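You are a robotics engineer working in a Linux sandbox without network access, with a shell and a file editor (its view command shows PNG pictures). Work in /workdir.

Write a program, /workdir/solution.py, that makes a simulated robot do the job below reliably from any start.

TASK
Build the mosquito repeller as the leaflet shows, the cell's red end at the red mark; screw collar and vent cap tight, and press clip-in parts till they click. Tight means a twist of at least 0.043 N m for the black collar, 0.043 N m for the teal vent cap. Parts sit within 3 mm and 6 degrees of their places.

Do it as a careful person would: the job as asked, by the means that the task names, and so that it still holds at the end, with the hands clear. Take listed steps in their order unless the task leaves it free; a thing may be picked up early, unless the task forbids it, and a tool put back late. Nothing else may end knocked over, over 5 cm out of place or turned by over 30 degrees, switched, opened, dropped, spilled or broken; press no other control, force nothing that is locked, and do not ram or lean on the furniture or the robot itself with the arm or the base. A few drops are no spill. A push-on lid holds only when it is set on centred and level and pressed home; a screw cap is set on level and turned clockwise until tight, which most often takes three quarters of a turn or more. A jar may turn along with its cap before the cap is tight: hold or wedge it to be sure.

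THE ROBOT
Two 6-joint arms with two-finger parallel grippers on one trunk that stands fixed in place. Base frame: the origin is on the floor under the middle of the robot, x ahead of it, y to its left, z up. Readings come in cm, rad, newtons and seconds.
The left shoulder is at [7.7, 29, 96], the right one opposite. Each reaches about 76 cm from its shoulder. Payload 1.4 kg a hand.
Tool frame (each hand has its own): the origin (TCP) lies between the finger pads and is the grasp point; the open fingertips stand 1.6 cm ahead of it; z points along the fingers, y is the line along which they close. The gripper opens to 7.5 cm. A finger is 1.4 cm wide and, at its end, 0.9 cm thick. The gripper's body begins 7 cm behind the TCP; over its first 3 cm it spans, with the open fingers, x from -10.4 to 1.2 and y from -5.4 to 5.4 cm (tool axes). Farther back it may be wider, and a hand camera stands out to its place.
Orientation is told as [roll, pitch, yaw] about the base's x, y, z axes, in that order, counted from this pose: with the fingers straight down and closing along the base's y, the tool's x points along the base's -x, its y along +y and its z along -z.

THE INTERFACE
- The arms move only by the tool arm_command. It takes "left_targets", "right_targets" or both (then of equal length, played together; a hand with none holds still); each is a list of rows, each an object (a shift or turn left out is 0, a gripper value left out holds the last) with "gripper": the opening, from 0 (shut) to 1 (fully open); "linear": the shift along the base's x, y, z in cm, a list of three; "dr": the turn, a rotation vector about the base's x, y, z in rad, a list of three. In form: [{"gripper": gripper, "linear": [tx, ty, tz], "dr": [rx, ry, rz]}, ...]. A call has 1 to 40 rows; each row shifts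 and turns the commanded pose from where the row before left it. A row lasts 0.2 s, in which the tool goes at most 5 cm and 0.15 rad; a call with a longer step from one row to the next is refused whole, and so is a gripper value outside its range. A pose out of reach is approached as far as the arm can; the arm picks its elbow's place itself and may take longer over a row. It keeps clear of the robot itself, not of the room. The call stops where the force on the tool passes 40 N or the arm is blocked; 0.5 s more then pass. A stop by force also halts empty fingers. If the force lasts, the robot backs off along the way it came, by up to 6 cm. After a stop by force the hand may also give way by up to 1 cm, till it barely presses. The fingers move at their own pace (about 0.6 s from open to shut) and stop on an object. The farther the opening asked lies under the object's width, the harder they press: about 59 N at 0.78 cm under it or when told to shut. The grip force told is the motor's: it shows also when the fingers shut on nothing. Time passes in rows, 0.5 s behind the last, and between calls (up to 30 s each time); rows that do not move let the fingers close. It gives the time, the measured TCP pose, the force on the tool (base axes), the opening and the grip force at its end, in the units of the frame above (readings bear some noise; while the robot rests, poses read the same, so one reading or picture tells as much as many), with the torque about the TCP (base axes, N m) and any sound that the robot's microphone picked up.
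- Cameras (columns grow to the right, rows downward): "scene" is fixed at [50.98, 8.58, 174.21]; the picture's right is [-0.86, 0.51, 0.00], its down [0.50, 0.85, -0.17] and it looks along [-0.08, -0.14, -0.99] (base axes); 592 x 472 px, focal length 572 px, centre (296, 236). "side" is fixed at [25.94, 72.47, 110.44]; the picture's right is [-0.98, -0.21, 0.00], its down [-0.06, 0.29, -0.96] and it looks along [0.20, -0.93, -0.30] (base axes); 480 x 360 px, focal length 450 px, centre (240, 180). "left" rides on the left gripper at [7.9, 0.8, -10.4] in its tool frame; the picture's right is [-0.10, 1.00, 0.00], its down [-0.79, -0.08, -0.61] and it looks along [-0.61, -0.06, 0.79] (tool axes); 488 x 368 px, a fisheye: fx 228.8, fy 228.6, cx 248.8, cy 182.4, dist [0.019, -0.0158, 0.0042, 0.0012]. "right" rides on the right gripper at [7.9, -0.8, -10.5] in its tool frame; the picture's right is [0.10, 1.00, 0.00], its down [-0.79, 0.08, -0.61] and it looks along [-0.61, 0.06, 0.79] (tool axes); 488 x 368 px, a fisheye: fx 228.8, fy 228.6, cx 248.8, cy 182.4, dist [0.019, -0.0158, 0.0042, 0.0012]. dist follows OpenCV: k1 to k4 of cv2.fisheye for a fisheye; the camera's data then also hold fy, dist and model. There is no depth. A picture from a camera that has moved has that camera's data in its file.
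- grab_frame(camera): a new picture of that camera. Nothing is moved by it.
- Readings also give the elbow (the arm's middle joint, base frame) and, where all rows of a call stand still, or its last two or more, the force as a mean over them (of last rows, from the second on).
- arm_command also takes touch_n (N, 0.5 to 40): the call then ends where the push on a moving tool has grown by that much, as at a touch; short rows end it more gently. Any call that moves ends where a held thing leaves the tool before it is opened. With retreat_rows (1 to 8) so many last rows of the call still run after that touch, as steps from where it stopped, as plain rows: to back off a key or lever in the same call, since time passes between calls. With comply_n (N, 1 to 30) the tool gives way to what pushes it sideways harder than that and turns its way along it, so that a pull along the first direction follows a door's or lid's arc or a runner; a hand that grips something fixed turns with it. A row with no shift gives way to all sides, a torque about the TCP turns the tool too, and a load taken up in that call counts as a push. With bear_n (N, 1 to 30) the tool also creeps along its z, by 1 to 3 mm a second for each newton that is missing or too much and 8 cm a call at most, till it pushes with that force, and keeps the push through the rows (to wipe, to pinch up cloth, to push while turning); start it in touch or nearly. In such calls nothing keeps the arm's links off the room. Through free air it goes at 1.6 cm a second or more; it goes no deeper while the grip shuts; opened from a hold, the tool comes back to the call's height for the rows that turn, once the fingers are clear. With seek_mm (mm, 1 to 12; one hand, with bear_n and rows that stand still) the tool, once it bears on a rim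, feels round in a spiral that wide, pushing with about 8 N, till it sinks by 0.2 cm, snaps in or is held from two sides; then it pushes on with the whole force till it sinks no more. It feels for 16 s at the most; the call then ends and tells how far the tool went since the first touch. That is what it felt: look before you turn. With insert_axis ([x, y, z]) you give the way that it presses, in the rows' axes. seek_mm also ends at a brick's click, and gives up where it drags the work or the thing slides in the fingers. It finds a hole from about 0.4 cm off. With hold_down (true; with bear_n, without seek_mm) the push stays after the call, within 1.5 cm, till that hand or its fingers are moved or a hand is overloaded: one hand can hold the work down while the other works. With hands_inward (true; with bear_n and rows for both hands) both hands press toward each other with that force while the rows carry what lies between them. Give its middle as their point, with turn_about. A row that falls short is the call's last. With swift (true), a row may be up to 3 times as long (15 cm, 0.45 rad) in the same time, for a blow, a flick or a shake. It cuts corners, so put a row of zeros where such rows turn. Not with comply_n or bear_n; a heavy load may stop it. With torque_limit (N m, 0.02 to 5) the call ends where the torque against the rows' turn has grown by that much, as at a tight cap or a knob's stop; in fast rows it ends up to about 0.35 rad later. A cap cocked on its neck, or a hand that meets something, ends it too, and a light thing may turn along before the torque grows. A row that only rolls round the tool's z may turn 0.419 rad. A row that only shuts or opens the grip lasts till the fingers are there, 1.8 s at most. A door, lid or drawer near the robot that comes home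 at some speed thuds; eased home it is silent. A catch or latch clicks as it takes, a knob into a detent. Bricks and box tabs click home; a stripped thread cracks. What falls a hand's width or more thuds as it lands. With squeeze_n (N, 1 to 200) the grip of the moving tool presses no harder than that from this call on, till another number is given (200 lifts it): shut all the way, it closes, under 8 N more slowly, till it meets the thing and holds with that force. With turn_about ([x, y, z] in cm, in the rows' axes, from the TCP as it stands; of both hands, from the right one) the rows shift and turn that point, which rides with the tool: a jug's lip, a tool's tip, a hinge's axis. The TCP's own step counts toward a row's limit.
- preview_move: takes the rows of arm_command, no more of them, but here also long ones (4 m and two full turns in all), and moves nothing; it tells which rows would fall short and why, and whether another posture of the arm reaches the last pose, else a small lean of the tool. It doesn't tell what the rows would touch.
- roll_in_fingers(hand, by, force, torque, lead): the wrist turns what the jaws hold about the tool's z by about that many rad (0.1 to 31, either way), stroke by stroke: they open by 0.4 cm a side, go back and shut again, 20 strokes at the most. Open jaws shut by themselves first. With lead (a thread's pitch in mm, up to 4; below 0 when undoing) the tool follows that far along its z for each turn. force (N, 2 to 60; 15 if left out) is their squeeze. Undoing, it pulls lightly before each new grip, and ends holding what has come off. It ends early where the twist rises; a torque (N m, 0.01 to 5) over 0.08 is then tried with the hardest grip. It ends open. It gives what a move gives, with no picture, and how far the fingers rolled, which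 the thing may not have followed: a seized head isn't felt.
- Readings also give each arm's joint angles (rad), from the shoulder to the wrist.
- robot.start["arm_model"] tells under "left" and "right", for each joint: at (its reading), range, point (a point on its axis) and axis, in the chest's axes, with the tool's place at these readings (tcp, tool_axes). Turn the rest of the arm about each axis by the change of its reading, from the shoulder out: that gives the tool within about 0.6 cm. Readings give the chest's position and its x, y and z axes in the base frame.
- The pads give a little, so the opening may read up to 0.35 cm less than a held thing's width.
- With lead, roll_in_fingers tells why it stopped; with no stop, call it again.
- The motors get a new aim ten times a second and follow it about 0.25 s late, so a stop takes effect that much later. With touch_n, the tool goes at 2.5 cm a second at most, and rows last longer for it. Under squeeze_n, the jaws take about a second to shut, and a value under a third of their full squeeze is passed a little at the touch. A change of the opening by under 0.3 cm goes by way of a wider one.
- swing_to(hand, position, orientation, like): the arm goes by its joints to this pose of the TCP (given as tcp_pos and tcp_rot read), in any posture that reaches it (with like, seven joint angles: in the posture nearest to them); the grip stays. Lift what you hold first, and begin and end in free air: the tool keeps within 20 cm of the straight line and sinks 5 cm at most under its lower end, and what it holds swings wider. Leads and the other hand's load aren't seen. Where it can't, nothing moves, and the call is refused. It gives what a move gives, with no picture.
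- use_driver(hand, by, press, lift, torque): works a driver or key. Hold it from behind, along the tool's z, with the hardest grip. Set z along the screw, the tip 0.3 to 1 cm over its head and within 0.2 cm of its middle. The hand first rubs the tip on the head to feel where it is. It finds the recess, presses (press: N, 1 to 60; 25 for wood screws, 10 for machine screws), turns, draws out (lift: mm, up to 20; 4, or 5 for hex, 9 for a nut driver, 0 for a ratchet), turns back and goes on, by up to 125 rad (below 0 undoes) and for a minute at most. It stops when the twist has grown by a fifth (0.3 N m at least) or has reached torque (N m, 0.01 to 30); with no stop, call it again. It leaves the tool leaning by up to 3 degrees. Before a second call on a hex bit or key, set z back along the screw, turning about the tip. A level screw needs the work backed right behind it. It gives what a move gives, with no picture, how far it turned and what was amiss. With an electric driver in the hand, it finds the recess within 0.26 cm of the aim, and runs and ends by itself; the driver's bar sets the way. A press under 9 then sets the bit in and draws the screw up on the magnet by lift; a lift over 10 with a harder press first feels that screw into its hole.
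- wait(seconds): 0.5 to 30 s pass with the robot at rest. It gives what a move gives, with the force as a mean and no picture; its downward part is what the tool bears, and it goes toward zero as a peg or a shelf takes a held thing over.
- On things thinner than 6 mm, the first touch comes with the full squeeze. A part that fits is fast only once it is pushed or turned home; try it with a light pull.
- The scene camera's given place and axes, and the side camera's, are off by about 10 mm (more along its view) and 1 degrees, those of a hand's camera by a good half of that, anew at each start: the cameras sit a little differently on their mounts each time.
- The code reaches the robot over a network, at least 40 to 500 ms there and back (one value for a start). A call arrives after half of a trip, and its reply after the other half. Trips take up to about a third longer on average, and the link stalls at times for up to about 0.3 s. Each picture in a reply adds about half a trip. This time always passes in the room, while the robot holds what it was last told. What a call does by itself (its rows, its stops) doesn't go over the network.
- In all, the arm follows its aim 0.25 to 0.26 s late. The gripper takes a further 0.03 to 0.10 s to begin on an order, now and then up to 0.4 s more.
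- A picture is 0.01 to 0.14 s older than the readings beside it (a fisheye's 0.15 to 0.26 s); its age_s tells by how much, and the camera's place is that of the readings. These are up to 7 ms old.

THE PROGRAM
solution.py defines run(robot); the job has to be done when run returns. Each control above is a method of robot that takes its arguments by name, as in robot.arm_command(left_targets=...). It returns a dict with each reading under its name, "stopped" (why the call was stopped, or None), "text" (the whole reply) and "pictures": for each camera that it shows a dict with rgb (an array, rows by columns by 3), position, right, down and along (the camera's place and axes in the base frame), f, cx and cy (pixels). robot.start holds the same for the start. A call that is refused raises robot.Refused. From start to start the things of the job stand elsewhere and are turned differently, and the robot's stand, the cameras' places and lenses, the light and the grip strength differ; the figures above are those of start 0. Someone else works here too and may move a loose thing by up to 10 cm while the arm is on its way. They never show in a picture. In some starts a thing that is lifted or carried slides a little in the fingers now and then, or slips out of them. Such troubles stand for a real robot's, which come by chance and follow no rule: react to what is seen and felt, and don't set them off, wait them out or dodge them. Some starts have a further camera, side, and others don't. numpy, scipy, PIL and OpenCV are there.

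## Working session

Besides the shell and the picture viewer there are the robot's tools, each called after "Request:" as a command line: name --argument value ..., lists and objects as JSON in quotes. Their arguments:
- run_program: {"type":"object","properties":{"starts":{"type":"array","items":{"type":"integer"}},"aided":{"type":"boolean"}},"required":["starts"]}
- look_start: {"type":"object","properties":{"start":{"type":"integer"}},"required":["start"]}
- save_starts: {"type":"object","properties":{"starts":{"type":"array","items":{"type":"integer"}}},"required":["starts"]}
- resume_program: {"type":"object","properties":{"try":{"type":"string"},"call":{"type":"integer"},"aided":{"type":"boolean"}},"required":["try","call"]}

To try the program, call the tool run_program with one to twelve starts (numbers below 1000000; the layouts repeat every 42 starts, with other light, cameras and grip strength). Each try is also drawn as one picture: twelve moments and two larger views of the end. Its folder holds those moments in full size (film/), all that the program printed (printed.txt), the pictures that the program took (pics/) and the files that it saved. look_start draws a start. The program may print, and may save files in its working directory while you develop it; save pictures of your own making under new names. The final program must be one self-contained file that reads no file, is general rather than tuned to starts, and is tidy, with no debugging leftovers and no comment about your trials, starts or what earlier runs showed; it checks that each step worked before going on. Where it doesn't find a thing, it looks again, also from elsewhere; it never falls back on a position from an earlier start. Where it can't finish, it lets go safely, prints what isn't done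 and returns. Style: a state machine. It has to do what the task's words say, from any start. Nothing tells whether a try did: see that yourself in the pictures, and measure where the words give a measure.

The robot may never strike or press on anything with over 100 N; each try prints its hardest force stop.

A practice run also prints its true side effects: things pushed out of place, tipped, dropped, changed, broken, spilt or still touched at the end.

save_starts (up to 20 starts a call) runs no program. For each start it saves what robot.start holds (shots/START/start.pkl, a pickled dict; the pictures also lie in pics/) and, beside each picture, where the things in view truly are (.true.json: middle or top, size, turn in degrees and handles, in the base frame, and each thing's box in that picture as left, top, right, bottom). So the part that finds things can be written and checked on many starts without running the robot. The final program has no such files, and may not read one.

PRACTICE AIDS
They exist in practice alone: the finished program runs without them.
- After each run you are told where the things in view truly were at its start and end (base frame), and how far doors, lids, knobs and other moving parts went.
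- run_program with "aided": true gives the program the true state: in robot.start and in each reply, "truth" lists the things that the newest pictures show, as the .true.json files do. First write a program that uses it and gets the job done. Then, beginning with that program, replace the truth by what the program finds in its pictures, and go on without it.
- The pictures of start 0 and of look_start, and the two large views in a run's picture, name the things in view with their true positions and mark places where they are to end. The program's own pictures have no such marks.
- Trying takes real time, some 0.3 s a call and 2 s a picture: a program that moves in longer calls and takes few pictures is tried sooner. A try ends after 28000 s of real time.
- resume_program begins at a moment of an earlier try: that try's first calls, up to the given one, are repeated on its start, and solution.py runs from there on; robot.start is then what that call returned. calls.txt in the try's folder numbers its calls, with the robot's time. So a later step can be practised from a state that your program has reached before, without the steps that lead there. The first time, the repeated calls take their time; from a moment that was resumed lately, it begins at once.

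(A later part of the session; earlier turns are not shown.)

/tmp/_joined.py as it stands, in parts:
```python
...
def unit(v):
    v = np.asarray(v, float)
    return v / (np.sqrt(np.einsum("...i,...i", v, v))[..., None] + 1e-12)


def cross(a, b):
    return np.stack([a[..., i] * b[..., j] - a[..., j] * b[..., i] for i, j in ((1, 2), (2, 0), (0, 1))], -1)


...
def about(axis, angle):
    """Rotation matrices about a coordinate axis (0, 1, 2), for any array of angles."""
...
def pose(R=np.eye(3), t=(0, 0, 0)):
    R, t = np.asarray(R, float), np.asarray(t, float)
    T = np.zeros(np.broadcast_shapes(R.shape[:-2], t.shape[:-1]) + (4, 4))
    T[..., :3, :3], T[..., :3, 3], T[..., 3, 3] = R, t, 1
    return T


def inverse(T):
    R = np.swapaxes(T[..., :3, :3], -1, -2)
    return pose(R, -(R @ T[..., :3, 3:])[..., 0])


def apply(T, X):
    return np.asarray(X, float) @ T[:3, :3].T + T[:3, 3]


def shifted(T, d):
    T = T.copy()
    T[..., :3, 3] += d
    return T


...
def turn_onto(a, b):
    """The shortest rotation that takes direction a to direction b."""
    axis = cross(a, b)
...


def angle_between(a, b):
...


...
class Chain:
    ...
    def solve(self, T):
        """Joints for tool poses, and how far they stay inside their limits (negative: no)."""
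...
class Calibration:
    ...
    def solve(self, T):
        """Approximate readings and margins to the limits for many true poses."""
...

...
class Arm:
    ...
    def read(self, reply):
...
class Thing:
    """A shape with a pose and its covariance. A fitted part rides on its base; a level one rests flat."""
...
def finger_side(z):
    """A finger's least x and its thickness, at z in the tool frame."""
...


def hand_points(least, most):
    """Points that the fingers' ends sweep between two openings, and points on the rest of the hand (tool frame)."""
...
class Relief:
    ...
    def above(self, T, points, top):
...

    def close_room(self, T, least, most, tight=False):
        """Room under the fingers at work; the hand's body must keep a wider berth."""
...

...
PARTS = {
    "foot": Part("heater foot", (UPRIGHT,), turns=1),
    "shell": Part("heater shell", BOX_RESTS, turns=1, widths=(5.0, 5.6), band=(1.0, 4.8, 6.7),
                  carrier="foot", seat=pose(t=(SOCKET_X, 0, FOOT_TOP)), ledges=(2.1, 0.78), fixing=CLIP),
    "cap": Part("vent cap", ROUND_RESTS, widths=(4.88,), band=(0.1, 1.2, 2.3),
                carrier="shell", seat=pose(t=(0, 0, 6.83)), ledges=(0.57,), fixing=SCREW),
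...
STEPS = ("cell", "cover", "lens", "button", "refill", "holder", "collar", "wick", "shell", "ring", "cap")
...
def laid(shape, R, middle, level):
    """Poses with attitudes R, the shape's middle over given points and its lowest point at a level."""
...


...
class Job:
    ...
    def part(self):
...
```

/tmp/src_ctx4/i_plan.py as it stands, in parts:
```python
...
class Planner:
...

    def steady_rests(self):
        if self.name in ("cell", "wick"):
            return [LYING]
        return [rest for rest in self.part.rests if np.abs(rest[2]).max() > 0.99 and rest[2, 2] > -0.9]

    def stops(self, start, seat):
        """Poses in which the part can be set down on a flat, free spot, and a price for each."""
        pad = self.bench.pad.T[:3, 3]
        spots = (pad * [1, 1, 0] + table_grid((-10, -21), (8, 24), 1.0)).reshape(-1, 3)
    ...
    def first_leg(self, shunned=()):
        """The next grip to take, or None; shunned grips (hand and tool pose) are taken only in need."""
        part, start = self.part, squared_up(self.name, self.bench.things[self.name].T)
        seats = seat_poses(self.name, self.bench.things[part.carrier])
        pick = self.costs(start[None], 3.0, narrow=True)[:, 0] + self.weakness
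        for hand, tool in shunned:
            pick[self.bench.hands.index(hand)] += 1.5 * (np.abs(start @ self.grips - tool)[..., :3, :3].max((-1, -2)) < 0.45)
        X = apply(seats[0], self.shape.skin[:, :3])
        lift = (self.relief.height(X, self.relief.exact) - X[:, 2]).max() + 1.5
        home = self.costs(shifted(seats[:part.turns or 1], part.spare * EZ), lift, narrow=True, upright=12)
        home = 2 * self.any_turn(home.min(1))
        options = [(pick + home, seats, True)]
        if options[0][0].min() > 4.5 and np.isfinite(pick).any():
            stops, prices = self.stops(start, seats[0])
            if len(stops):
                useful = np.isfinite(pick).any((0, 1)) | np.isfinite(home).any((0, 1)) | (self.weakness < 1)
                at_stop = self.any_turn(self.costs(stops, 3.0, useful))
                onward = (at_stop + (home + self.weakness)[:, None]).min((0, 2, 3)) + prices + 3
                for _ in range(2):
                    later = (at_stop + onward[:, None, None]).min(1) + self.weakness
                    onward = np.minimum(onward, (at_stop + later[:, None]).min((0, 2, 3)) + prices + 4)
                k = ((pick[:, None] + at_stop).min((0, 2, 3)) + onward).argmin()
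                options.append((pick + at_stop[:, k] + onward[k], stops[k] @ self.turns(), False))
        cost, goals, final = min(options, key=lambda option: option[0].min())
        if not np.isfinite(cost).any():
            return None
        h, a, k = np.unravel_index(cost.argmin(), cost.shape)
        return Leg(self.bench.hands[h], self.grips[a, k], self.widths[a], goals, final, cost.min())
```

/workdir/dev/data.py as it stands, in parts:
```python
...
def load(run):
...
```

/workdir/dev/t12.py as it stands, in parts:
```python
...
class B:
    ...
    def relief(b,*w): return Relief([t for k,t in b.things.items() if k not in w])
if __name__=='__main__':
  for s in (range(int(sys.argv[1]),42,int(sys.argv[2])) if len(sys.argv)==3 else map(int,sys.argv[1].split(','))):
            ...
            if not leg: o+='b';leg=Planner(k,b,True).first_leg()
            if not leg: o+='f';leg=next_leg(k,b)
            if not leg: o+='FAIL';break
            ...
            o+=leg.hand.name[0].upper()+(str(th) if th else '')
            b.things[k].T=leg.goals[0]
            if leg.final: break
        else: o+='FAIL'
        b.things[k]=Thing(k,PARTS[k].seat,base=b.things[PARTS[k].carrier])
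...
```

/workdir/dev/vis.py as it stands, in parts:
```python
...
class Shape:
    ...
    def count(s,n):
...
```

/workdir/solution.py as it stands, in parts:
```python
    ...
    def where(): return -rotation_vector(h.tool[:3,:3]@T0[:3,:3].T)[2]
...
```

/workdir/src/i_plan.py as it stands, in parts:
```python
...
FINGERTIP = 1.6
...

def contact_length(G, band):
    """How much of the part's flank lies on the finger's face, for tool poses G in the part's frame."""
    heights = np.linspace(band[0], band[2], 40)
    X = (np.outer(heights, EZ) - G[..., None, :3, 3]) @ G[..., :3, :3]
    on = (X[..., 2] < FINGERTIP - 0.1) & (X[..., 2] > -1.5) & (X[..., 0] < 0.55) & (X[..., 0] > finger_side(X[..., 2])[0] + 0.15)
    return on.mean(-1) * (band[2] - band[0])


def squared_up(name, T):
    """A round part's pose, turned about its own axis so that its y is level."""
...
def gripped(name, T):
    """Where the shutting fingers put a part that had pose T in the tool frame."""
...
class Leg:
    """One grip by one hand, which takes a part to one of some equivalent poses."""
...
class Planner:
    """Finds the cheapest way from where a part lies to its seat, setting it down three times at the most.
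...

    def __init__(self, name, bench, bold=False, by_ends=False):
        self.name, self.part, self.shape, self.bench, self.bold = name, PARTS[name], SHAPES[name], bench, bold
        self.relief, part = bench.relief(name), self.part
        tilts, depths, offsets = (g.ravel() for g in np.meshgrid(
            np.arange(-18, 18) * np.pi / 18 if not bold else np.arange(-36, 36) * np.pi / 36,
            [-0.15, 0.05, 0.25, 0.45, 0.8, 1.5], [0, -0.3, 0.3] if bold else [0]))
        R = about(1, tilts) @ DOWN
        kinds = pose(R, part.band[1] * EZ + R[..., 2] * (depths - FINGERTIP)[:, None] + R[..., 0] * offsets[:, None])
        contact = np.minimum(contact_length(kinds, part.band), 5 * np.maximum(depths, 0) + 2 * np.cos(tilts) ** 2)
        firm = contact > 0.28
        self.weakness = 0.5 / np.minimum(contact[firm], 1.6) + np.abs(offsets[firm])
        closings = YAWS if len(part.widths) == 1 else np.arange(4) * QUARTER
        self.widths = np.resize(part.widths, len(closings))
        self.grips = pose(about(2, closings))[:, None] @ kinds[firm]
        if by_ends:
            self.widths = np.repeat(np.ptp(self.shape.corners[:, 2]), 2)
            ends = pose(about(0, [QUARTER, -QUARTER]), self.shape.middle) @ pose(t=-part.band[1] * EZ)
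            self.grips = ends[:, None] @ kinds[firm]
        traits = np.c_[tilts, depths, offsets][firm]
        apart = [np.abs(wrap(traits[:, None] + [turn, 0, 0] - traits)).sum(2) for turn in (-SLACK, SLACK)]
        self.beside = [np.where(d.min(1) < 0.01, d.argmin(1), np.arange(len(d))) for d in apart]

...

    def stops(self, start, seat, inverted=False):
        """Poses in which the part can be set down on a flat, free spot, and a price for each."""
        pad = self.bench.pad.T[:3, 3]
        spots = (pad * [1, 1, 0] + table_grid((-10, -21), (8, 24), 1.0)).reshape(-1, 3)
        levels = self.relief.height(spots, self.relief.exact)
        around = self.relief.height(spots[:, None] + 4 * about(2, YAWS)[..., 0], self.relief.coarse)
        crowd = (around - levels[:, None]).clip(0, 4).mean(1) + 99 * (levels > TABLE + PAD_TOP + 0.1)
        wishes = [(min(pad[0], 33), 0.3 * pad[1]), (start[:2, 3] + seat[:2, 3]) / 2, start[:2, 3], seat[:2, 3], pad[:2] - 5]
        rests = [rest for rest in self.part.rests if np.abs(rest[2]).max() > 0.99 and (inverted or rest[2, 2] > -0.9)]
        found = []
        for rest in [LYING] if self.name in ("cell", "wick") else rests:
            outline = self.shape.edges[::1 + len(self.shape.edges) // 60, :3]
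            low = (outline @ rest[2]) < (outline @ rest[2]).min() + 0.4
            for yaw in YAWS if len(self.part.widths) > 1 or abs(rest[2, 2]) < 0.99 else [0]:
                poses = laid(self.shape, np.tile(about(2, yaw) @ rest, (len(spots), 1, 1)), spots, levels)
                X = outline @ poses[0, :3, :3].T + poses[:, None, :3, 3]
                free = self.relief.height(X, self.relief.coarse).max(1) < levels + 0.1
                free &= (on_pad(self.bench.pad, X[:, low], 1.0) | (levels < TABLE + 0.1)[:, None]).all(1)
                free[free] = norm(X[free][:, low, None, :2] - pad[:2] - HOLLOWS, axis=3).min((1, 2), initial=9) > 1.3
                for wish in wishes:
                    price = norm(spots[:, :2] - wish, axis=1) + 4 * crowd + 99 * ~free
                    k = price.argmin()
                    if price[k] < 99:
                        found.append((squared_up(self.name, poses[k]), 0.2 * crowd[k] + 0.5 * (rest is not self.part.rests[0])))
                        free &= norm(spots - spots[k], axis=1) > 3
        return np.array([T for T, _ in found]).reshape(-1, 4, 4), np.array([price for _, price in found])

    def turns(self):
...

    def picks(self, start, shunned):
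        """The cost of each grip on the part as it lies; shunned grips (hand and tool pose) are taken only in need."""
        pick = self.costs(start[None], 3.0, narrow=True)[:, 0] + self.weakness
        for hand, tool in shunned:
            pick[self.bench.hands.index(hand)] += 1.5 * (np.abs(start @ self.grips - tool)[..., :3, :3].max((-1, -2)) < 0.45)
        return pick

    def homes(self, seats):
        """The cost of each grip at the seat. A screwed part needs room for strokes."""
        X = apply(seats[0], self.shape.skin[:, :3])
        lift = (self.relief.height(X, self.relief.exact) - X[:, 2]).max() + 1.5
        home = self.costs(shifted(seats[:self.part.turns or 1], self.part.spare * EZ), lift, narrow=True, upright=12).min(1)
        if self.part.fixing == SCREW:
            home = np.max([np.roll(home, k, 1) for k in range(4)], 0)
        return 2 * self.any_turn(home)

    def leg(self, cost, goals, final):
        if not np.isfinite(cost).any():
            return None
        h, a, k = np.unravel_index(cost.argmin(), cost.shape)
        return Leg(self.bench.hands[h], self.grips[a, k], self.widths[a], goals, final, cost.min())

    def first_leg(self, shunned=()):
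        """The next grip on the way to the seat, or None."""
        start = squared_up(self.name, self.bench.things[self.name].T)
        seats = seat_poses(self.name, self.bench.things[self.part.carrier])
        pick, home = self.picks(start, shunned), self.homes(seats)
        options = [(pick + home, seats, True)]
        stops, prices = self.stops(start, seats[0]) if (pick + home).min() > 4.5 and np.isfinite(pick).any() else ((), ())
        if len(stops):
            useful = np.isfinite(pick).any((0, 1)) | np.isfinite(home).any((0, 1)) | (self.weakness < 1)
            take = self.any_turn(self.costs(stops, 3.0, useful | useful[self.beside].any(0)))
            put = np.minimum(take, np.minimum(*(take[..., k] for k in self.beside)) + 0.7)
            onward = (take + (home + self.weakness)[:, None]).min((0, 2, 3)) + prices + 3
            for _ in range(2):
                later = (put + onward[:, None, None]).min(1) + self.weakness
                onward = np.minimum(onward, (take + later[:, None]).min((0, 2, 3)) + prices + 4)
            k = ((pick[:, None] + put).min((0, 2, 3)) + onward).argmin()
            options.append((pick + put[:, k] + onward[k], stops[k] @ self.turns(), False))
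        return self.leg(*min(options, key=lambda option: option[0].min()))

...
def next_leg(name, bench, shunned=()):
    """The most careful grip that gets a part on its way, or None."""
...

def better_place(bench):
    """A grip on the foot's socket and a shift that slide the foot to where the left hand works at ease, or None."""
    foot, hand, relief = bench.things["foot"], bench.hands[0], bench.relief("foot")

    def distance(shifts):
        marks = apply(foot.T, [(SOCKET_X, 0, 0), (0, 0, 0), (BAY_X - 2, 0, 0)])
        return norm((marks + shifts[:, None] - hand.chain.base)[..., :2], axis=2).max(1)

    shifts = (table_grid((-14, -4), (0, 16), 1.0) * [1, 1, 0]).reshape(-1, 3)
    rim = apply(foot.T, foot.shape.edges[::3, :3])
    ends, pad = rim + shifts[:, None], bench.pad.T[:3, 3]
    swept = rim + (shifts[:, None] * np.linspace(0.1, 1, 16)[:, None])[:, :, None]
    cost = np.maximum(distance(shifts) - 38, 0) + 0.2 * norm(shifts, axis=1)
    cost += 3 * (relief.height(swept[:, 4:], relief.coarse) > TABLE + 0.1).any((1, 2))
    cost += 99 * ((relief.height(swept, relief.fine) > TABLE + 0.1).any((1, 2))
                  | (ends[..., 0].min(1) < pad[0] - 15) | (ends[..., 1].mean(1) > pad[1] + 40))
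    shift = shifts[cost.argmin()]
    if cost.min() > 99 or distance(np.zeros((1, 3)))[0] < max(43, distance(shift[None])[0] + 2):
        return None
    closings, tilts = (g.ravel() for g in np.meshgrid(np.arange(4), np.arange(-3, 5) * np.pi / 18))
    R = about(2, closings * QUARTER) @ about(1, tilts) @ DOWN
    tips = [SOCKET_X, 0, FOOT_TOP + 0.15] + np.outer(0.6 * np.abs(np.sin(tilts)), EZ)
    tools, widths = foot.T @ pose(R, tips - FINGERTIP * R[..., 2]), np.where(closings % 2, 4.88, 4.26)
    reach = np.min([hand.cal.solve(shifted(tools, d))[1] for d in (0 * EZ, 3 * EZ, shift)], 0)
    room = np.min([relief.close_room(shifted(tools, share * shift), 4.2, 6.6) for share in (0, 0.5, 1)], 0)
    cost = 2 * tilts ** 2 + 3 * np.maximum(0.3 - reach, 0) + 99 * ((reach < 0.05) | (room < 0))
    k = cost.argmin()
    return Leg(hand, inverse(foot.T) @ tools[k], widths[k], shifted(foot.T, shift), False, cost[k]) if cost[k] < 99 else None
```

```bash
cd /workdir; python3 - <<'E'
def sub(f,a,b,n=1):
    s=open(f).read();assert s.count(a)>=1,(f,a);open(f,'w').write(s.replace(a,b) if n==0 else s.replace(a,b,n))
p='src/i_plan.py'
sub(p,'bold=False, by_ends=False','bold=False')
sub(p,'''        if by_ends:
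            self.widths = np.repeat(np.ptp(self.shape.corners[:, 2]), 2)
            ends = pose(about(0, [QUARTER, -QUARTER]), self.shape.middle) @ pose(t=-part.band[1] * EZ)
            self.grips = ends[:, None] @ kinds[firm]
''','')
sub(p,'''def contact_length(G, band):
    """How much of the part's flank lies on the finger's face, for tool poses G in the part's frame."""
    heights = np.linspace(band[0], band[2], 40)
    X = (np.outer(heights, EZ) - G[..., None, :3, 3]) @ G[..., :3, :3]
    on = (X[..., 2] < FINGERTIP - 0.1) & (X[..., 2] > -1.5) & (X[..., 0] < 0.55) & (X[..., 0] > finger_side(X[..., 2])[0] + 0.15)
    return on.mean(-1) * (band[2] - band[0])
''','''def between_fingers(tools, points):
    """For each tool pose: which points lie in front of the fingers' faces."""
    x, _, z = np.moveaxis((points - tools[..., None, :3, 3]) @ tools[..., :3, :3], -1, 0)
    return (z < FINGERTIP - 0.1) & (z > -1.5) & (x < 0.55) & (x > finger_side(z)[0] + 0.15)


def tried_before(hand, tools, shunned):
    """The price for tool poses that are like grips (hand and tool pose) which have failed."""
    return sum(1.5 * (np.abs(tools - tool)[..., :3, :3].max((-1, -2)) < 0.45) for other, tool in shunned if other is hand)
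''')
sub(p,'''        contact = np.minimum(contact_length(kinds, part.band), 5 * np.maximum(depths, 0) + 2 * np.cos(tilts) ** 2)
''','''        flank = np.outer(np.linspace(part.band[0], part.band[2], 40), EZ)
        contact = between_fingers(kinds, flank).mean(1) * (part.band[2] - part.band[0])
        contact = np.minimum(contact, 5 * np.maximum(depths, 0) + 2 * np.cos(tilts) ** 2)
''')
s=open(p).read()
i=s.index('    def picks(self');j=s.index('    def homes(self');s=s[:i]+s[j:]
i=s.index('    def leg(self');j=s.index('    def first_leg');s=s[:i]+s[j:]
i=s.index('        return self.leg(*min');j=s.index('def better_place')
s=s[:i]+'''        cost, goals, final = min(options, key=lambda option: option[0].min())
        if not np.isfinite(cost).any():
            return None
        h, a, k = np.unravel_index(cost.argmin(), cost.shape)
        return Leg(self.bench.hands[h], self.grips[a, k], self.widths[a], goals, final, cost.min())


def freeing_leg(name, bench, shunned=()):
    """Any level pinch that gets a part out of a tight place, or None. It has no goal of its own."""
    T, shape, relief = squared_up(name, bench.things[name].T), SHAPES[name], bench.relief(name)
    skin = shape.skin[shape.skin[:, 7] != UNKNOWN]
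    X, normals, hull = apply(T, skin[:, :3]), skin[:, 3:6] @ T[:3, :3].T, apply(T, shape.corners)
    tilts, depths, offsets = (g.ravel() for g in np.meshgrid(
        np.arange(-3, 6) * np.pi / 18, np.arange(-0.35, 0.36, 0.07) * np.ptp(hull[:, 2]), np.arange(-0.6, 0.61, 0.15) * shape.radius))
    legs = []
    for axis in np.vstack([T[:3, :3].T, -T[:3, :3].T]):
        across = unit(axis * [1, 1, 0])
        width, along = np.ptp(hull @ across), cross(across, EZ)
        if abs(axis[2]) > 0.75 or width > Arm.OPEN - 0.6:
            continue
        middle = bench.things[name].middle
        middle = middle + across * ((hull @ across).min() + width / 2 - middle @ across)
        R = np.column_stack([along, across, EZ]) @ about(1, tilts) @ DOWN
        tools = pose(R, middle + np.outer(offsets, along) - np.outer(depths, EZ) - FINGERTIP * R[..., 2])
        faced = between_fingers(tools, X)
        area = np.minimum(*(faced @ (skin[:, 6] * (side * normals @ across > 0.7)) for side in (-1, 1)))
        cost = 2 * tilts ** 2 + 0.4 / (area + 0.01) + np.abs(offsets) / shape.radius
        cost += 99 * ((area < 0.12) | (relief.close_room(tools, width, width + 0.5, tight=True) < 0.03))
        cost += 1.5 * (relief.close_room(tools, width, width + 1.0) < 0.1)
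        for hand in bench.hands:
            reach = np.minimum(hand.cal.solve(tools)[1], hand.cal.solve(shifted(tools, 3 * EZ))[1])
            total = cost + 3 * np.maximum(0.3 - reach, 0) + 99 * (reach < 0.05) + tried_before(hand, tools, shunned)
            legs.append(Leg(hand, inverse(T) @ tools[total.argmin()], width, None, False, total.min()))
    return min((leg for leg in legs if leg.cost < 99), key=lambda leg: leg.cost, default=None)


'''+s[j:]
open(p,'w').write(s)
sub(p,'''        pick, home = self.picks(start, shunned), self.homes(seats)
''','''        pick, home = self.costs(start[None], 3.0, narrow=True)[:, 0] + self.weakness, self.homes(seats)
        for costs, hand in zip(pick, self.bench.hands):
            costs += tried_before(hand, start @ self.grips, shunned)
''')
sub(p,'''"""The next grip on the way to the seat, or None."""''','''"""The next grip on the way to the seat, or None."""''')
sub('dev/t12.py',"leg=next_leg(k,b)","leg=freeing_leg(k,b)")
sub('dev/t12.py',"            b.things[k].T=leg.goals[0]\n","""            if leg.goals is None:
                T=squared_up(k,b.things[k].T);tool=T@leg.grip;p=Planner(k,b);G=(p.stops(T,T,True)[0][:,None]@p.turns()).reshape(-1,4,4);G=G[norm(G[:,:2,3]-T[:2,3],axis=1)>2.5];W=G@inverse(gripped(k,inverse(leg.grip)))
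                c=100*(leg.hand.cal.solve(W)[1]<.1)+5*np.maximum(.2-p.relief.close_room(W,leg.width,leg.width+1),0)+4*W[:,2,1]**2+2*(1+W[:,2,2]);leg.goals=G[[c.argmin()]];o+='(%.1f,%.1f)'%(leg.cost,c.min())
            b.things[k].T=leg.goals[0]
""")
E
export OMP_NUM_THREADS=1; (python3 dev/t12.py 2,11,25,34 > /tmp/p0 &  python3 dev/t12.py 40,19,9 > /tmp/p1; wait; cat /tmp/p0 /tmp/p1 | sort -n)
```

```text
2 10s hold:bfL(0.8,0.1)R1R3L wick:L3
9 14s butt:bfL(0.2,0.0)R3L3L wick:L3
11 10s butt:bfL1(0.4,0.0)RR3L wick:L3
19 7s wick:R3 ring:bfL(0.4,0.0)L5
25 7s foot-7,9t0>39 wick:L5 shel:bfFAIL
34 4s cove:bfFAIL
40 14s foot-2,12t0>42 cove:bfR1(0.4,0.3)L1 coll:R3L wick:R5L4 shel:R3L
```

```bash
cd /workdir; export OMP_NUM_THREADS=1; cat > dev/t22.py <<'E'
from t12 import *
import lib
src=open('/workdir/src/i_plan.py').read();i=src.index('def freeing_leg');j=src.index('def better_place')
code=src[i:j].replace("            legs.append(","            ok=area>.12;rm=relief.close_room(tools,width,width+.5,tight=True);fr=relief.above(tools,hand_points(width,width+.5)[0],relief.exact);print('  ',across,hand.name,'w%.1f'%width,'area',ok.sum(),'fing',(ok&(fr>.03)).sum(),'room',(ok&(rm>.03)).sum(),'reach',(ok&(reach>.05)).sum(),'%.2f'%reach[ok&(rm>.03)].max(initial=-9))\n            legs.append(")
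exec(code,lib.__dict__)
for arg in sys.argv[1:]:
    s,k=arg.split(':');b=B(int(s));leg=better_place(b)
    if leg: b.things['foot'].T=leg.goals
    for j in STEPS[:STEPS.index(k)]: b.things[j]=Thing(j,PARTS[j].seat,base=b.things[PARTS[j].carrier])
    print(arg,b.things[k].middle,b.pad.middle);lib.freeing_leg(k,b)
E
python3 dev/t22.py 25:shell 34:cover; ls shots/25/pics shots/34/pics; python3 - <<'E'
import cv2,json
ims=[]
for s,k in ((25,'shell'),(34,'cover'),(19,'ring'),(11,'button')):
    t=[t for t in json.load(open(f'/workdir/shots/{s}/pics/000_scene.true.json'))['things'] if k in t['name']]
    im=cv2.imread(f'/workdir/shots/{s}/pics/000_scene.png');b=t[0]['box'] if t else [296,236,296,236];c=((b[0]+b[2])//2,(b[1]+b[3])//2)
    ims.append(cv2.resize(cv2.getRectSubPix(im,(110,110),c),(300,300),interpolation=cv2.INTER_CUBIC))
cv2.imwrite('/workdir/v/a.png',cv2.hconcat(ims))
E
```

```text
25:shell [59.4 12.1 77.5] [48.8 -7.5 75.7]
   [-1.  0.  0.] left w5.6 area 887 fing 96 room 72 reach 0 -0.28
   [-1.  0.  0.] right w5.6 area 887 fing 96 room 72 reach 0 -0.28
   [ 1. -0. -0.] left w5.6 area 890 fing 98 room 71 reach 0 -0.28
   [ 1. -0. -0.] right w5.6 area 890 fing 98 room 71 reach 0 -0.28
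34:cover [ 21.8 -24.8  76.2] [33.8 -7.5 75.7]
   [-1.   -0.03 -0.  ] left w2.9 area 295 fing 119 room 0 reach 0 -9.00
   [-1.   -0.03 -0.  ] right w2.9 area 295 fing 119 room 0 reach 295 -9.00
   [-1.   -0.03  0.  ] left w2.9 area 295 fing 119 room 0 reach 0 -9.00
   [-1.   -0.03  0.  ] right w2.9 area 295 fing 119 room 0 reach 295 -9.00
   [1.   0.03 0.  ] left w2.9 area 295 fing 166 room 0 reach 45 -9.00
   [1.   0.03 0.  ] right w2.9 area 295 fing 166 room 0 reach 250 -9.00
   [ 1.    0.03 -0.  ] left w2.9 area 295 fing 166 room 0 reach 45 -9.00
   [ 1.    0.03 -0.  ] right w2.9 area 295 fing 166 room 0 reach 250 -9.00
shots/25/pics:
000_left.json
000_left.png
000_left.true.json
000_right.json
000_right.png
000_right.true.json
000_scene.json
000_scene.png
000_scene.true.json
000_side.json
000_side.png
000_side.true.json

shots/34/pics:
000_left.json
000_left.png
000_left.true.json
000_right.json
000_right.png
000_right.true.json
000_scene.json
000_scene.png
000_scene.true.json
000_side.json
000_side.png
000_side.true.json
```

View /workdir/v/a.png

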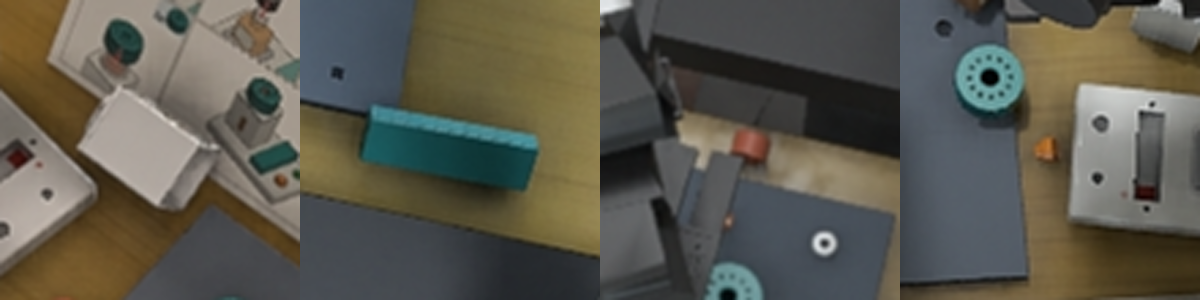

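```bash
cd /workdir; python3 - <<'E'
p='src/i_plan.py'
s=open(p).read();i=s.index('def freeing_leg');j=s.index('def better_place')
s=s[:i]+'''def freeing_leg(name, bench, shunned=()):
    """Any pinch that gets a part out of a tight place, or None. It has no goal of its own."""
    T, shape, relief = squared_up(name, bench.things[name].T), SHAPES[name], bench.relief(name)
    X = apply(T, np.vstack([shape.skin[::1 + len(shape.skin) // 400, :3], shape.edges[shape.edges[:, 15] < SIDE, :3]]))
    tilts, depths, offsets = (g.ravel() for g in np.meshgrid(
        np.arange(-3, 6) * np.pi / 18, np.arange(-0.35, 0.36, 0.07) * np.ptp(X[:, 2]), np.arange(-0.6, 0.61, 0.2) * shape.radius))
    legs = []
    for axis, side, lean in product(T[:3, :3].T, (-1, 1), (0, -0.2, 0.2)):
        if abs(axis[2]) > 0.72:
            continue
        frame = about(2, np.arctan2(-side * axis[0], side * axis[1])) @ about(0, lean)
        R, y = frame @ about(1, tilts) @ DOWN, X @ frame[:, 1]
        tools = pose(R, X.mean(0) + np.c_[offsets, 0 * offsets, -depths] @ frame.T - FINGERTIP * R[..., 2])
        faced, shallower = (between_fingers(shifted(tools, rise * frame[:, 2]), X) for rise in (0, 0.2))
        low, high, inner_low, inner_high = (sign * np.where(mask, sign * y, -999).max(1) for mask in (faced, shallower) for sign in (-1, 1))
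        contacts = [faced & (np.abs(y - end[:, None]) < 0.08) for end in (low, high)]
        near, far = (mask @ X / np.maximum(mask.sum(1), 1)[:, None] for mask in contacts)
        skew, widths = angle_between(unit(far - near), frame[:, 1]), high - low
        firm = (skew < 0.5) & (inner_high - inner_low > np.maximum(widths - 0.15, 0.5)) & (widths < Arm.OPEN - 0.6)
        if not firm.any():
            continue
        tools = shifted(tools, np.outer((low + high) / 2 - tools[:, :3, 3] @ frame[:, 1], frame[:, 1]))[firm]
        least, most = widths[firm].min(), widths[firm].max()
        cost = (2 * tilts ** 2 + 2 * skew + np.abs(offsets) / shape.radius + 2 / (1 + np.minimum(*(mask.sum(1) for mask in contacts))))[firm]
        cost += 3 * abs(lean) + 99 * (relief.close_room(tools, least, most + 0.5, tight=True) < 0.03)
        cost += 1.5 * (relief.close_room(tools, least, most + 1.0) < 0.1)
        for hand in bench.hands:
            reach = np.minimum(hand.cal.solve(tools)[1], hand.cal.solve(shifted(tools, 3 * EZ))[1])
            total = cost + 3 * np.maximum(0.3 - reach, 0) + 99 * (reach < 0.05) + tried_before(hand, tools, shunned)
            k = total.argmin()
            legs.append(Leg(hand, inverse(T) @ tools[k], widths[firm][k], None, False, total[k]))
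    return min((leg for leg in legs if leg.cost < 99), key=lambda leg: leg.cost, default=None)


'''+s[j:]
open(p,'w').write(s)
E
export OMP_NUM_THREADS=1; (python3 dev/t12.py 2,11,25,34 > /tmp/p0 &  python3 dev/t12.py 40,19,9 > /tmp/p1; wait; cat /tmp/p0 /tmp/p1 | sort -n)
```

```text
2 10s hold:bfL(0.5,0.0)R1R3L wick:L3
9 15s butt:bfL(0.2,0.0)R3L3L wick:L3
11 12s butt:bfL(0.4,0.0)RR3L wick:L3
19 11s wick:R3 ring:bfL1(0.4,0.0)RRL5
25 13s foot-7,9t0>39 wick:L5 shel:bfL2(1.1,0.1)R3L
34 19s cove:bfR2(1.5,0.0)bfR(0.3,0.0)bfR(0.3,0.0)bfR(0.3,0.0)bfR(0.3,0.0)FAIL
40 16s foot-2,12t0>42 cove:bfR(0.7,0.0)L1 coll:R3L wick:R5L4 shel:R3L
```

```bash
cd /workdir; python3 - <<'E'
def sub(f,a,b,n=1):
    s=open(f).read();assert s.count(a)>=1,(f,a);open(f,'w').write(s.replace(a,b) if n==0 else s.replace(a,b,n))
p='src/i_plan.py'
sub(p,'''    def stops(self, start, seat, inverted=False):
        """Poses in which the part can be set down on a flat, free spot, and a price for each."""
''','''    def steady_rests(self):
        if self.name in ("cell", "wick"):
            return [LYING]
        return [rest for rest in self.part.rests if np.abs(rest[2]).max() > 0.99 and rest[2, 2] > -0.9]

    def stops(self, rests, *wishes):
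        """Poses in which the part can be set down on a flat, free spot, some near given points, and a price for each."""
''')
sub(p,'''        wishes = [(min(pad[0], 33), 0.3 * pad[1]), (start[:2, 3] + seat[:2, 3]) / 2, start[:2, 3], seat[:2, 3], pad[:2] - 5]
        rests = [rest for rest in self.part.rests if np.abs(rest[2]).max() > 0.99 and (inverted or rest[2, 2] > -0.9)]
        found = []
        for rest in [LYING] if self.name in ("cell", "wick") else rests:
''','''        wishes = [(np.clip(pad[0], 33, 38), 0.3 * pad[1]), pad[:2] - [3, 5], *(point[:2] for point in wishes)]
        found = []
        for rest in rests:
''')
sub(p,'''        stops, prices = self.stops(start, seats[0]) if (pick + home).min() > 4.5 and np.isfinite(pick).any() else ((), ())
''','''        stops, here, there = (), start[:3, 3], seats[0, :3, 3]
        if (pick + home).min() > 4.5 and np.isfinite(pick).any():
            stops, prices = self.stops(self.steady_rests(), here, there, (here + there) / 2)
''')
sub('dev/t12.py',"p.stops(T,T,True)[0]","p.stops([T[:3,:3]],T[:3,3])[0]")
sub('dev/t12.py',"inverse(gripped(k,inverse(leg.grip)))","leg.grip")
sub('dev/t12.py',"leg.goals=G[[c.argmin()]];","g=G[c.argmin()];rs=np.array(PARTS[k].rests);r=rs[(rs[:,2]@g[2,:3]).argmax()];leg.goals=laid(SHAPES[k],turn_onto(g[:3,:3]@r[2],EZ)@g[:3,:3],apply(g,SHAPES[k].middle),apply(g,SHAPES[k].corners)[:,2].min())[None];")
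sub('dev/t12.py',"            if leg.final: break\n","            if V: print(s,k,o,'cost %.1f'%leg.cost,'to',leg.goals[0][:3,3],'z',leg.goals[0][:3,2])\n            if leg.final: break\n")
sub('dev/t12.py',"if __name__","V=os.environ.get('V')\nif __name__")
E
export OMP_NUM_THREADS=1; (V=1 python3 dev/t12.py 19 | grep -E 'ring|s ' > /tmp/p0 &  python3 dev/t12.py 34,40,25 > /tmp/p1; wait; cat /tmp/p0 /tmp/p1 )
```

```text
19 lens lens:R cost 1.1 to [30.77  8.95 76.8 ] z [0. 0. 1.]
19 ring ring:bfL1(0.4,0.0) cost 0.4 to [33.86 -2.4  77.79] z [-0.05 -1.    0.  ]
19 ring ring:bfL1(0.4,0.0)R5 cost 10.2 to [34.8 -0.5 76.4] z [0. 0. 1.]
19 ring ring:bfL1(0.4,0.0)R5L cost 0.7 to [35.73 17.2  83.83] z [0. 0. 1.]
19 8s wick:R3 ring:bfL1(0.4,0.0)R5L
34 7s cove:bfR2(1.5,0.2)L2
40 15s foot-2,12t0>42 cove:bfR(0.7,0.0)R2L coll:R3L wick:R5L4 shel:R3L
25 12s foot-7,9t0>39 wick:L5 shel:bfL2(1.1,0.1)L5L
```

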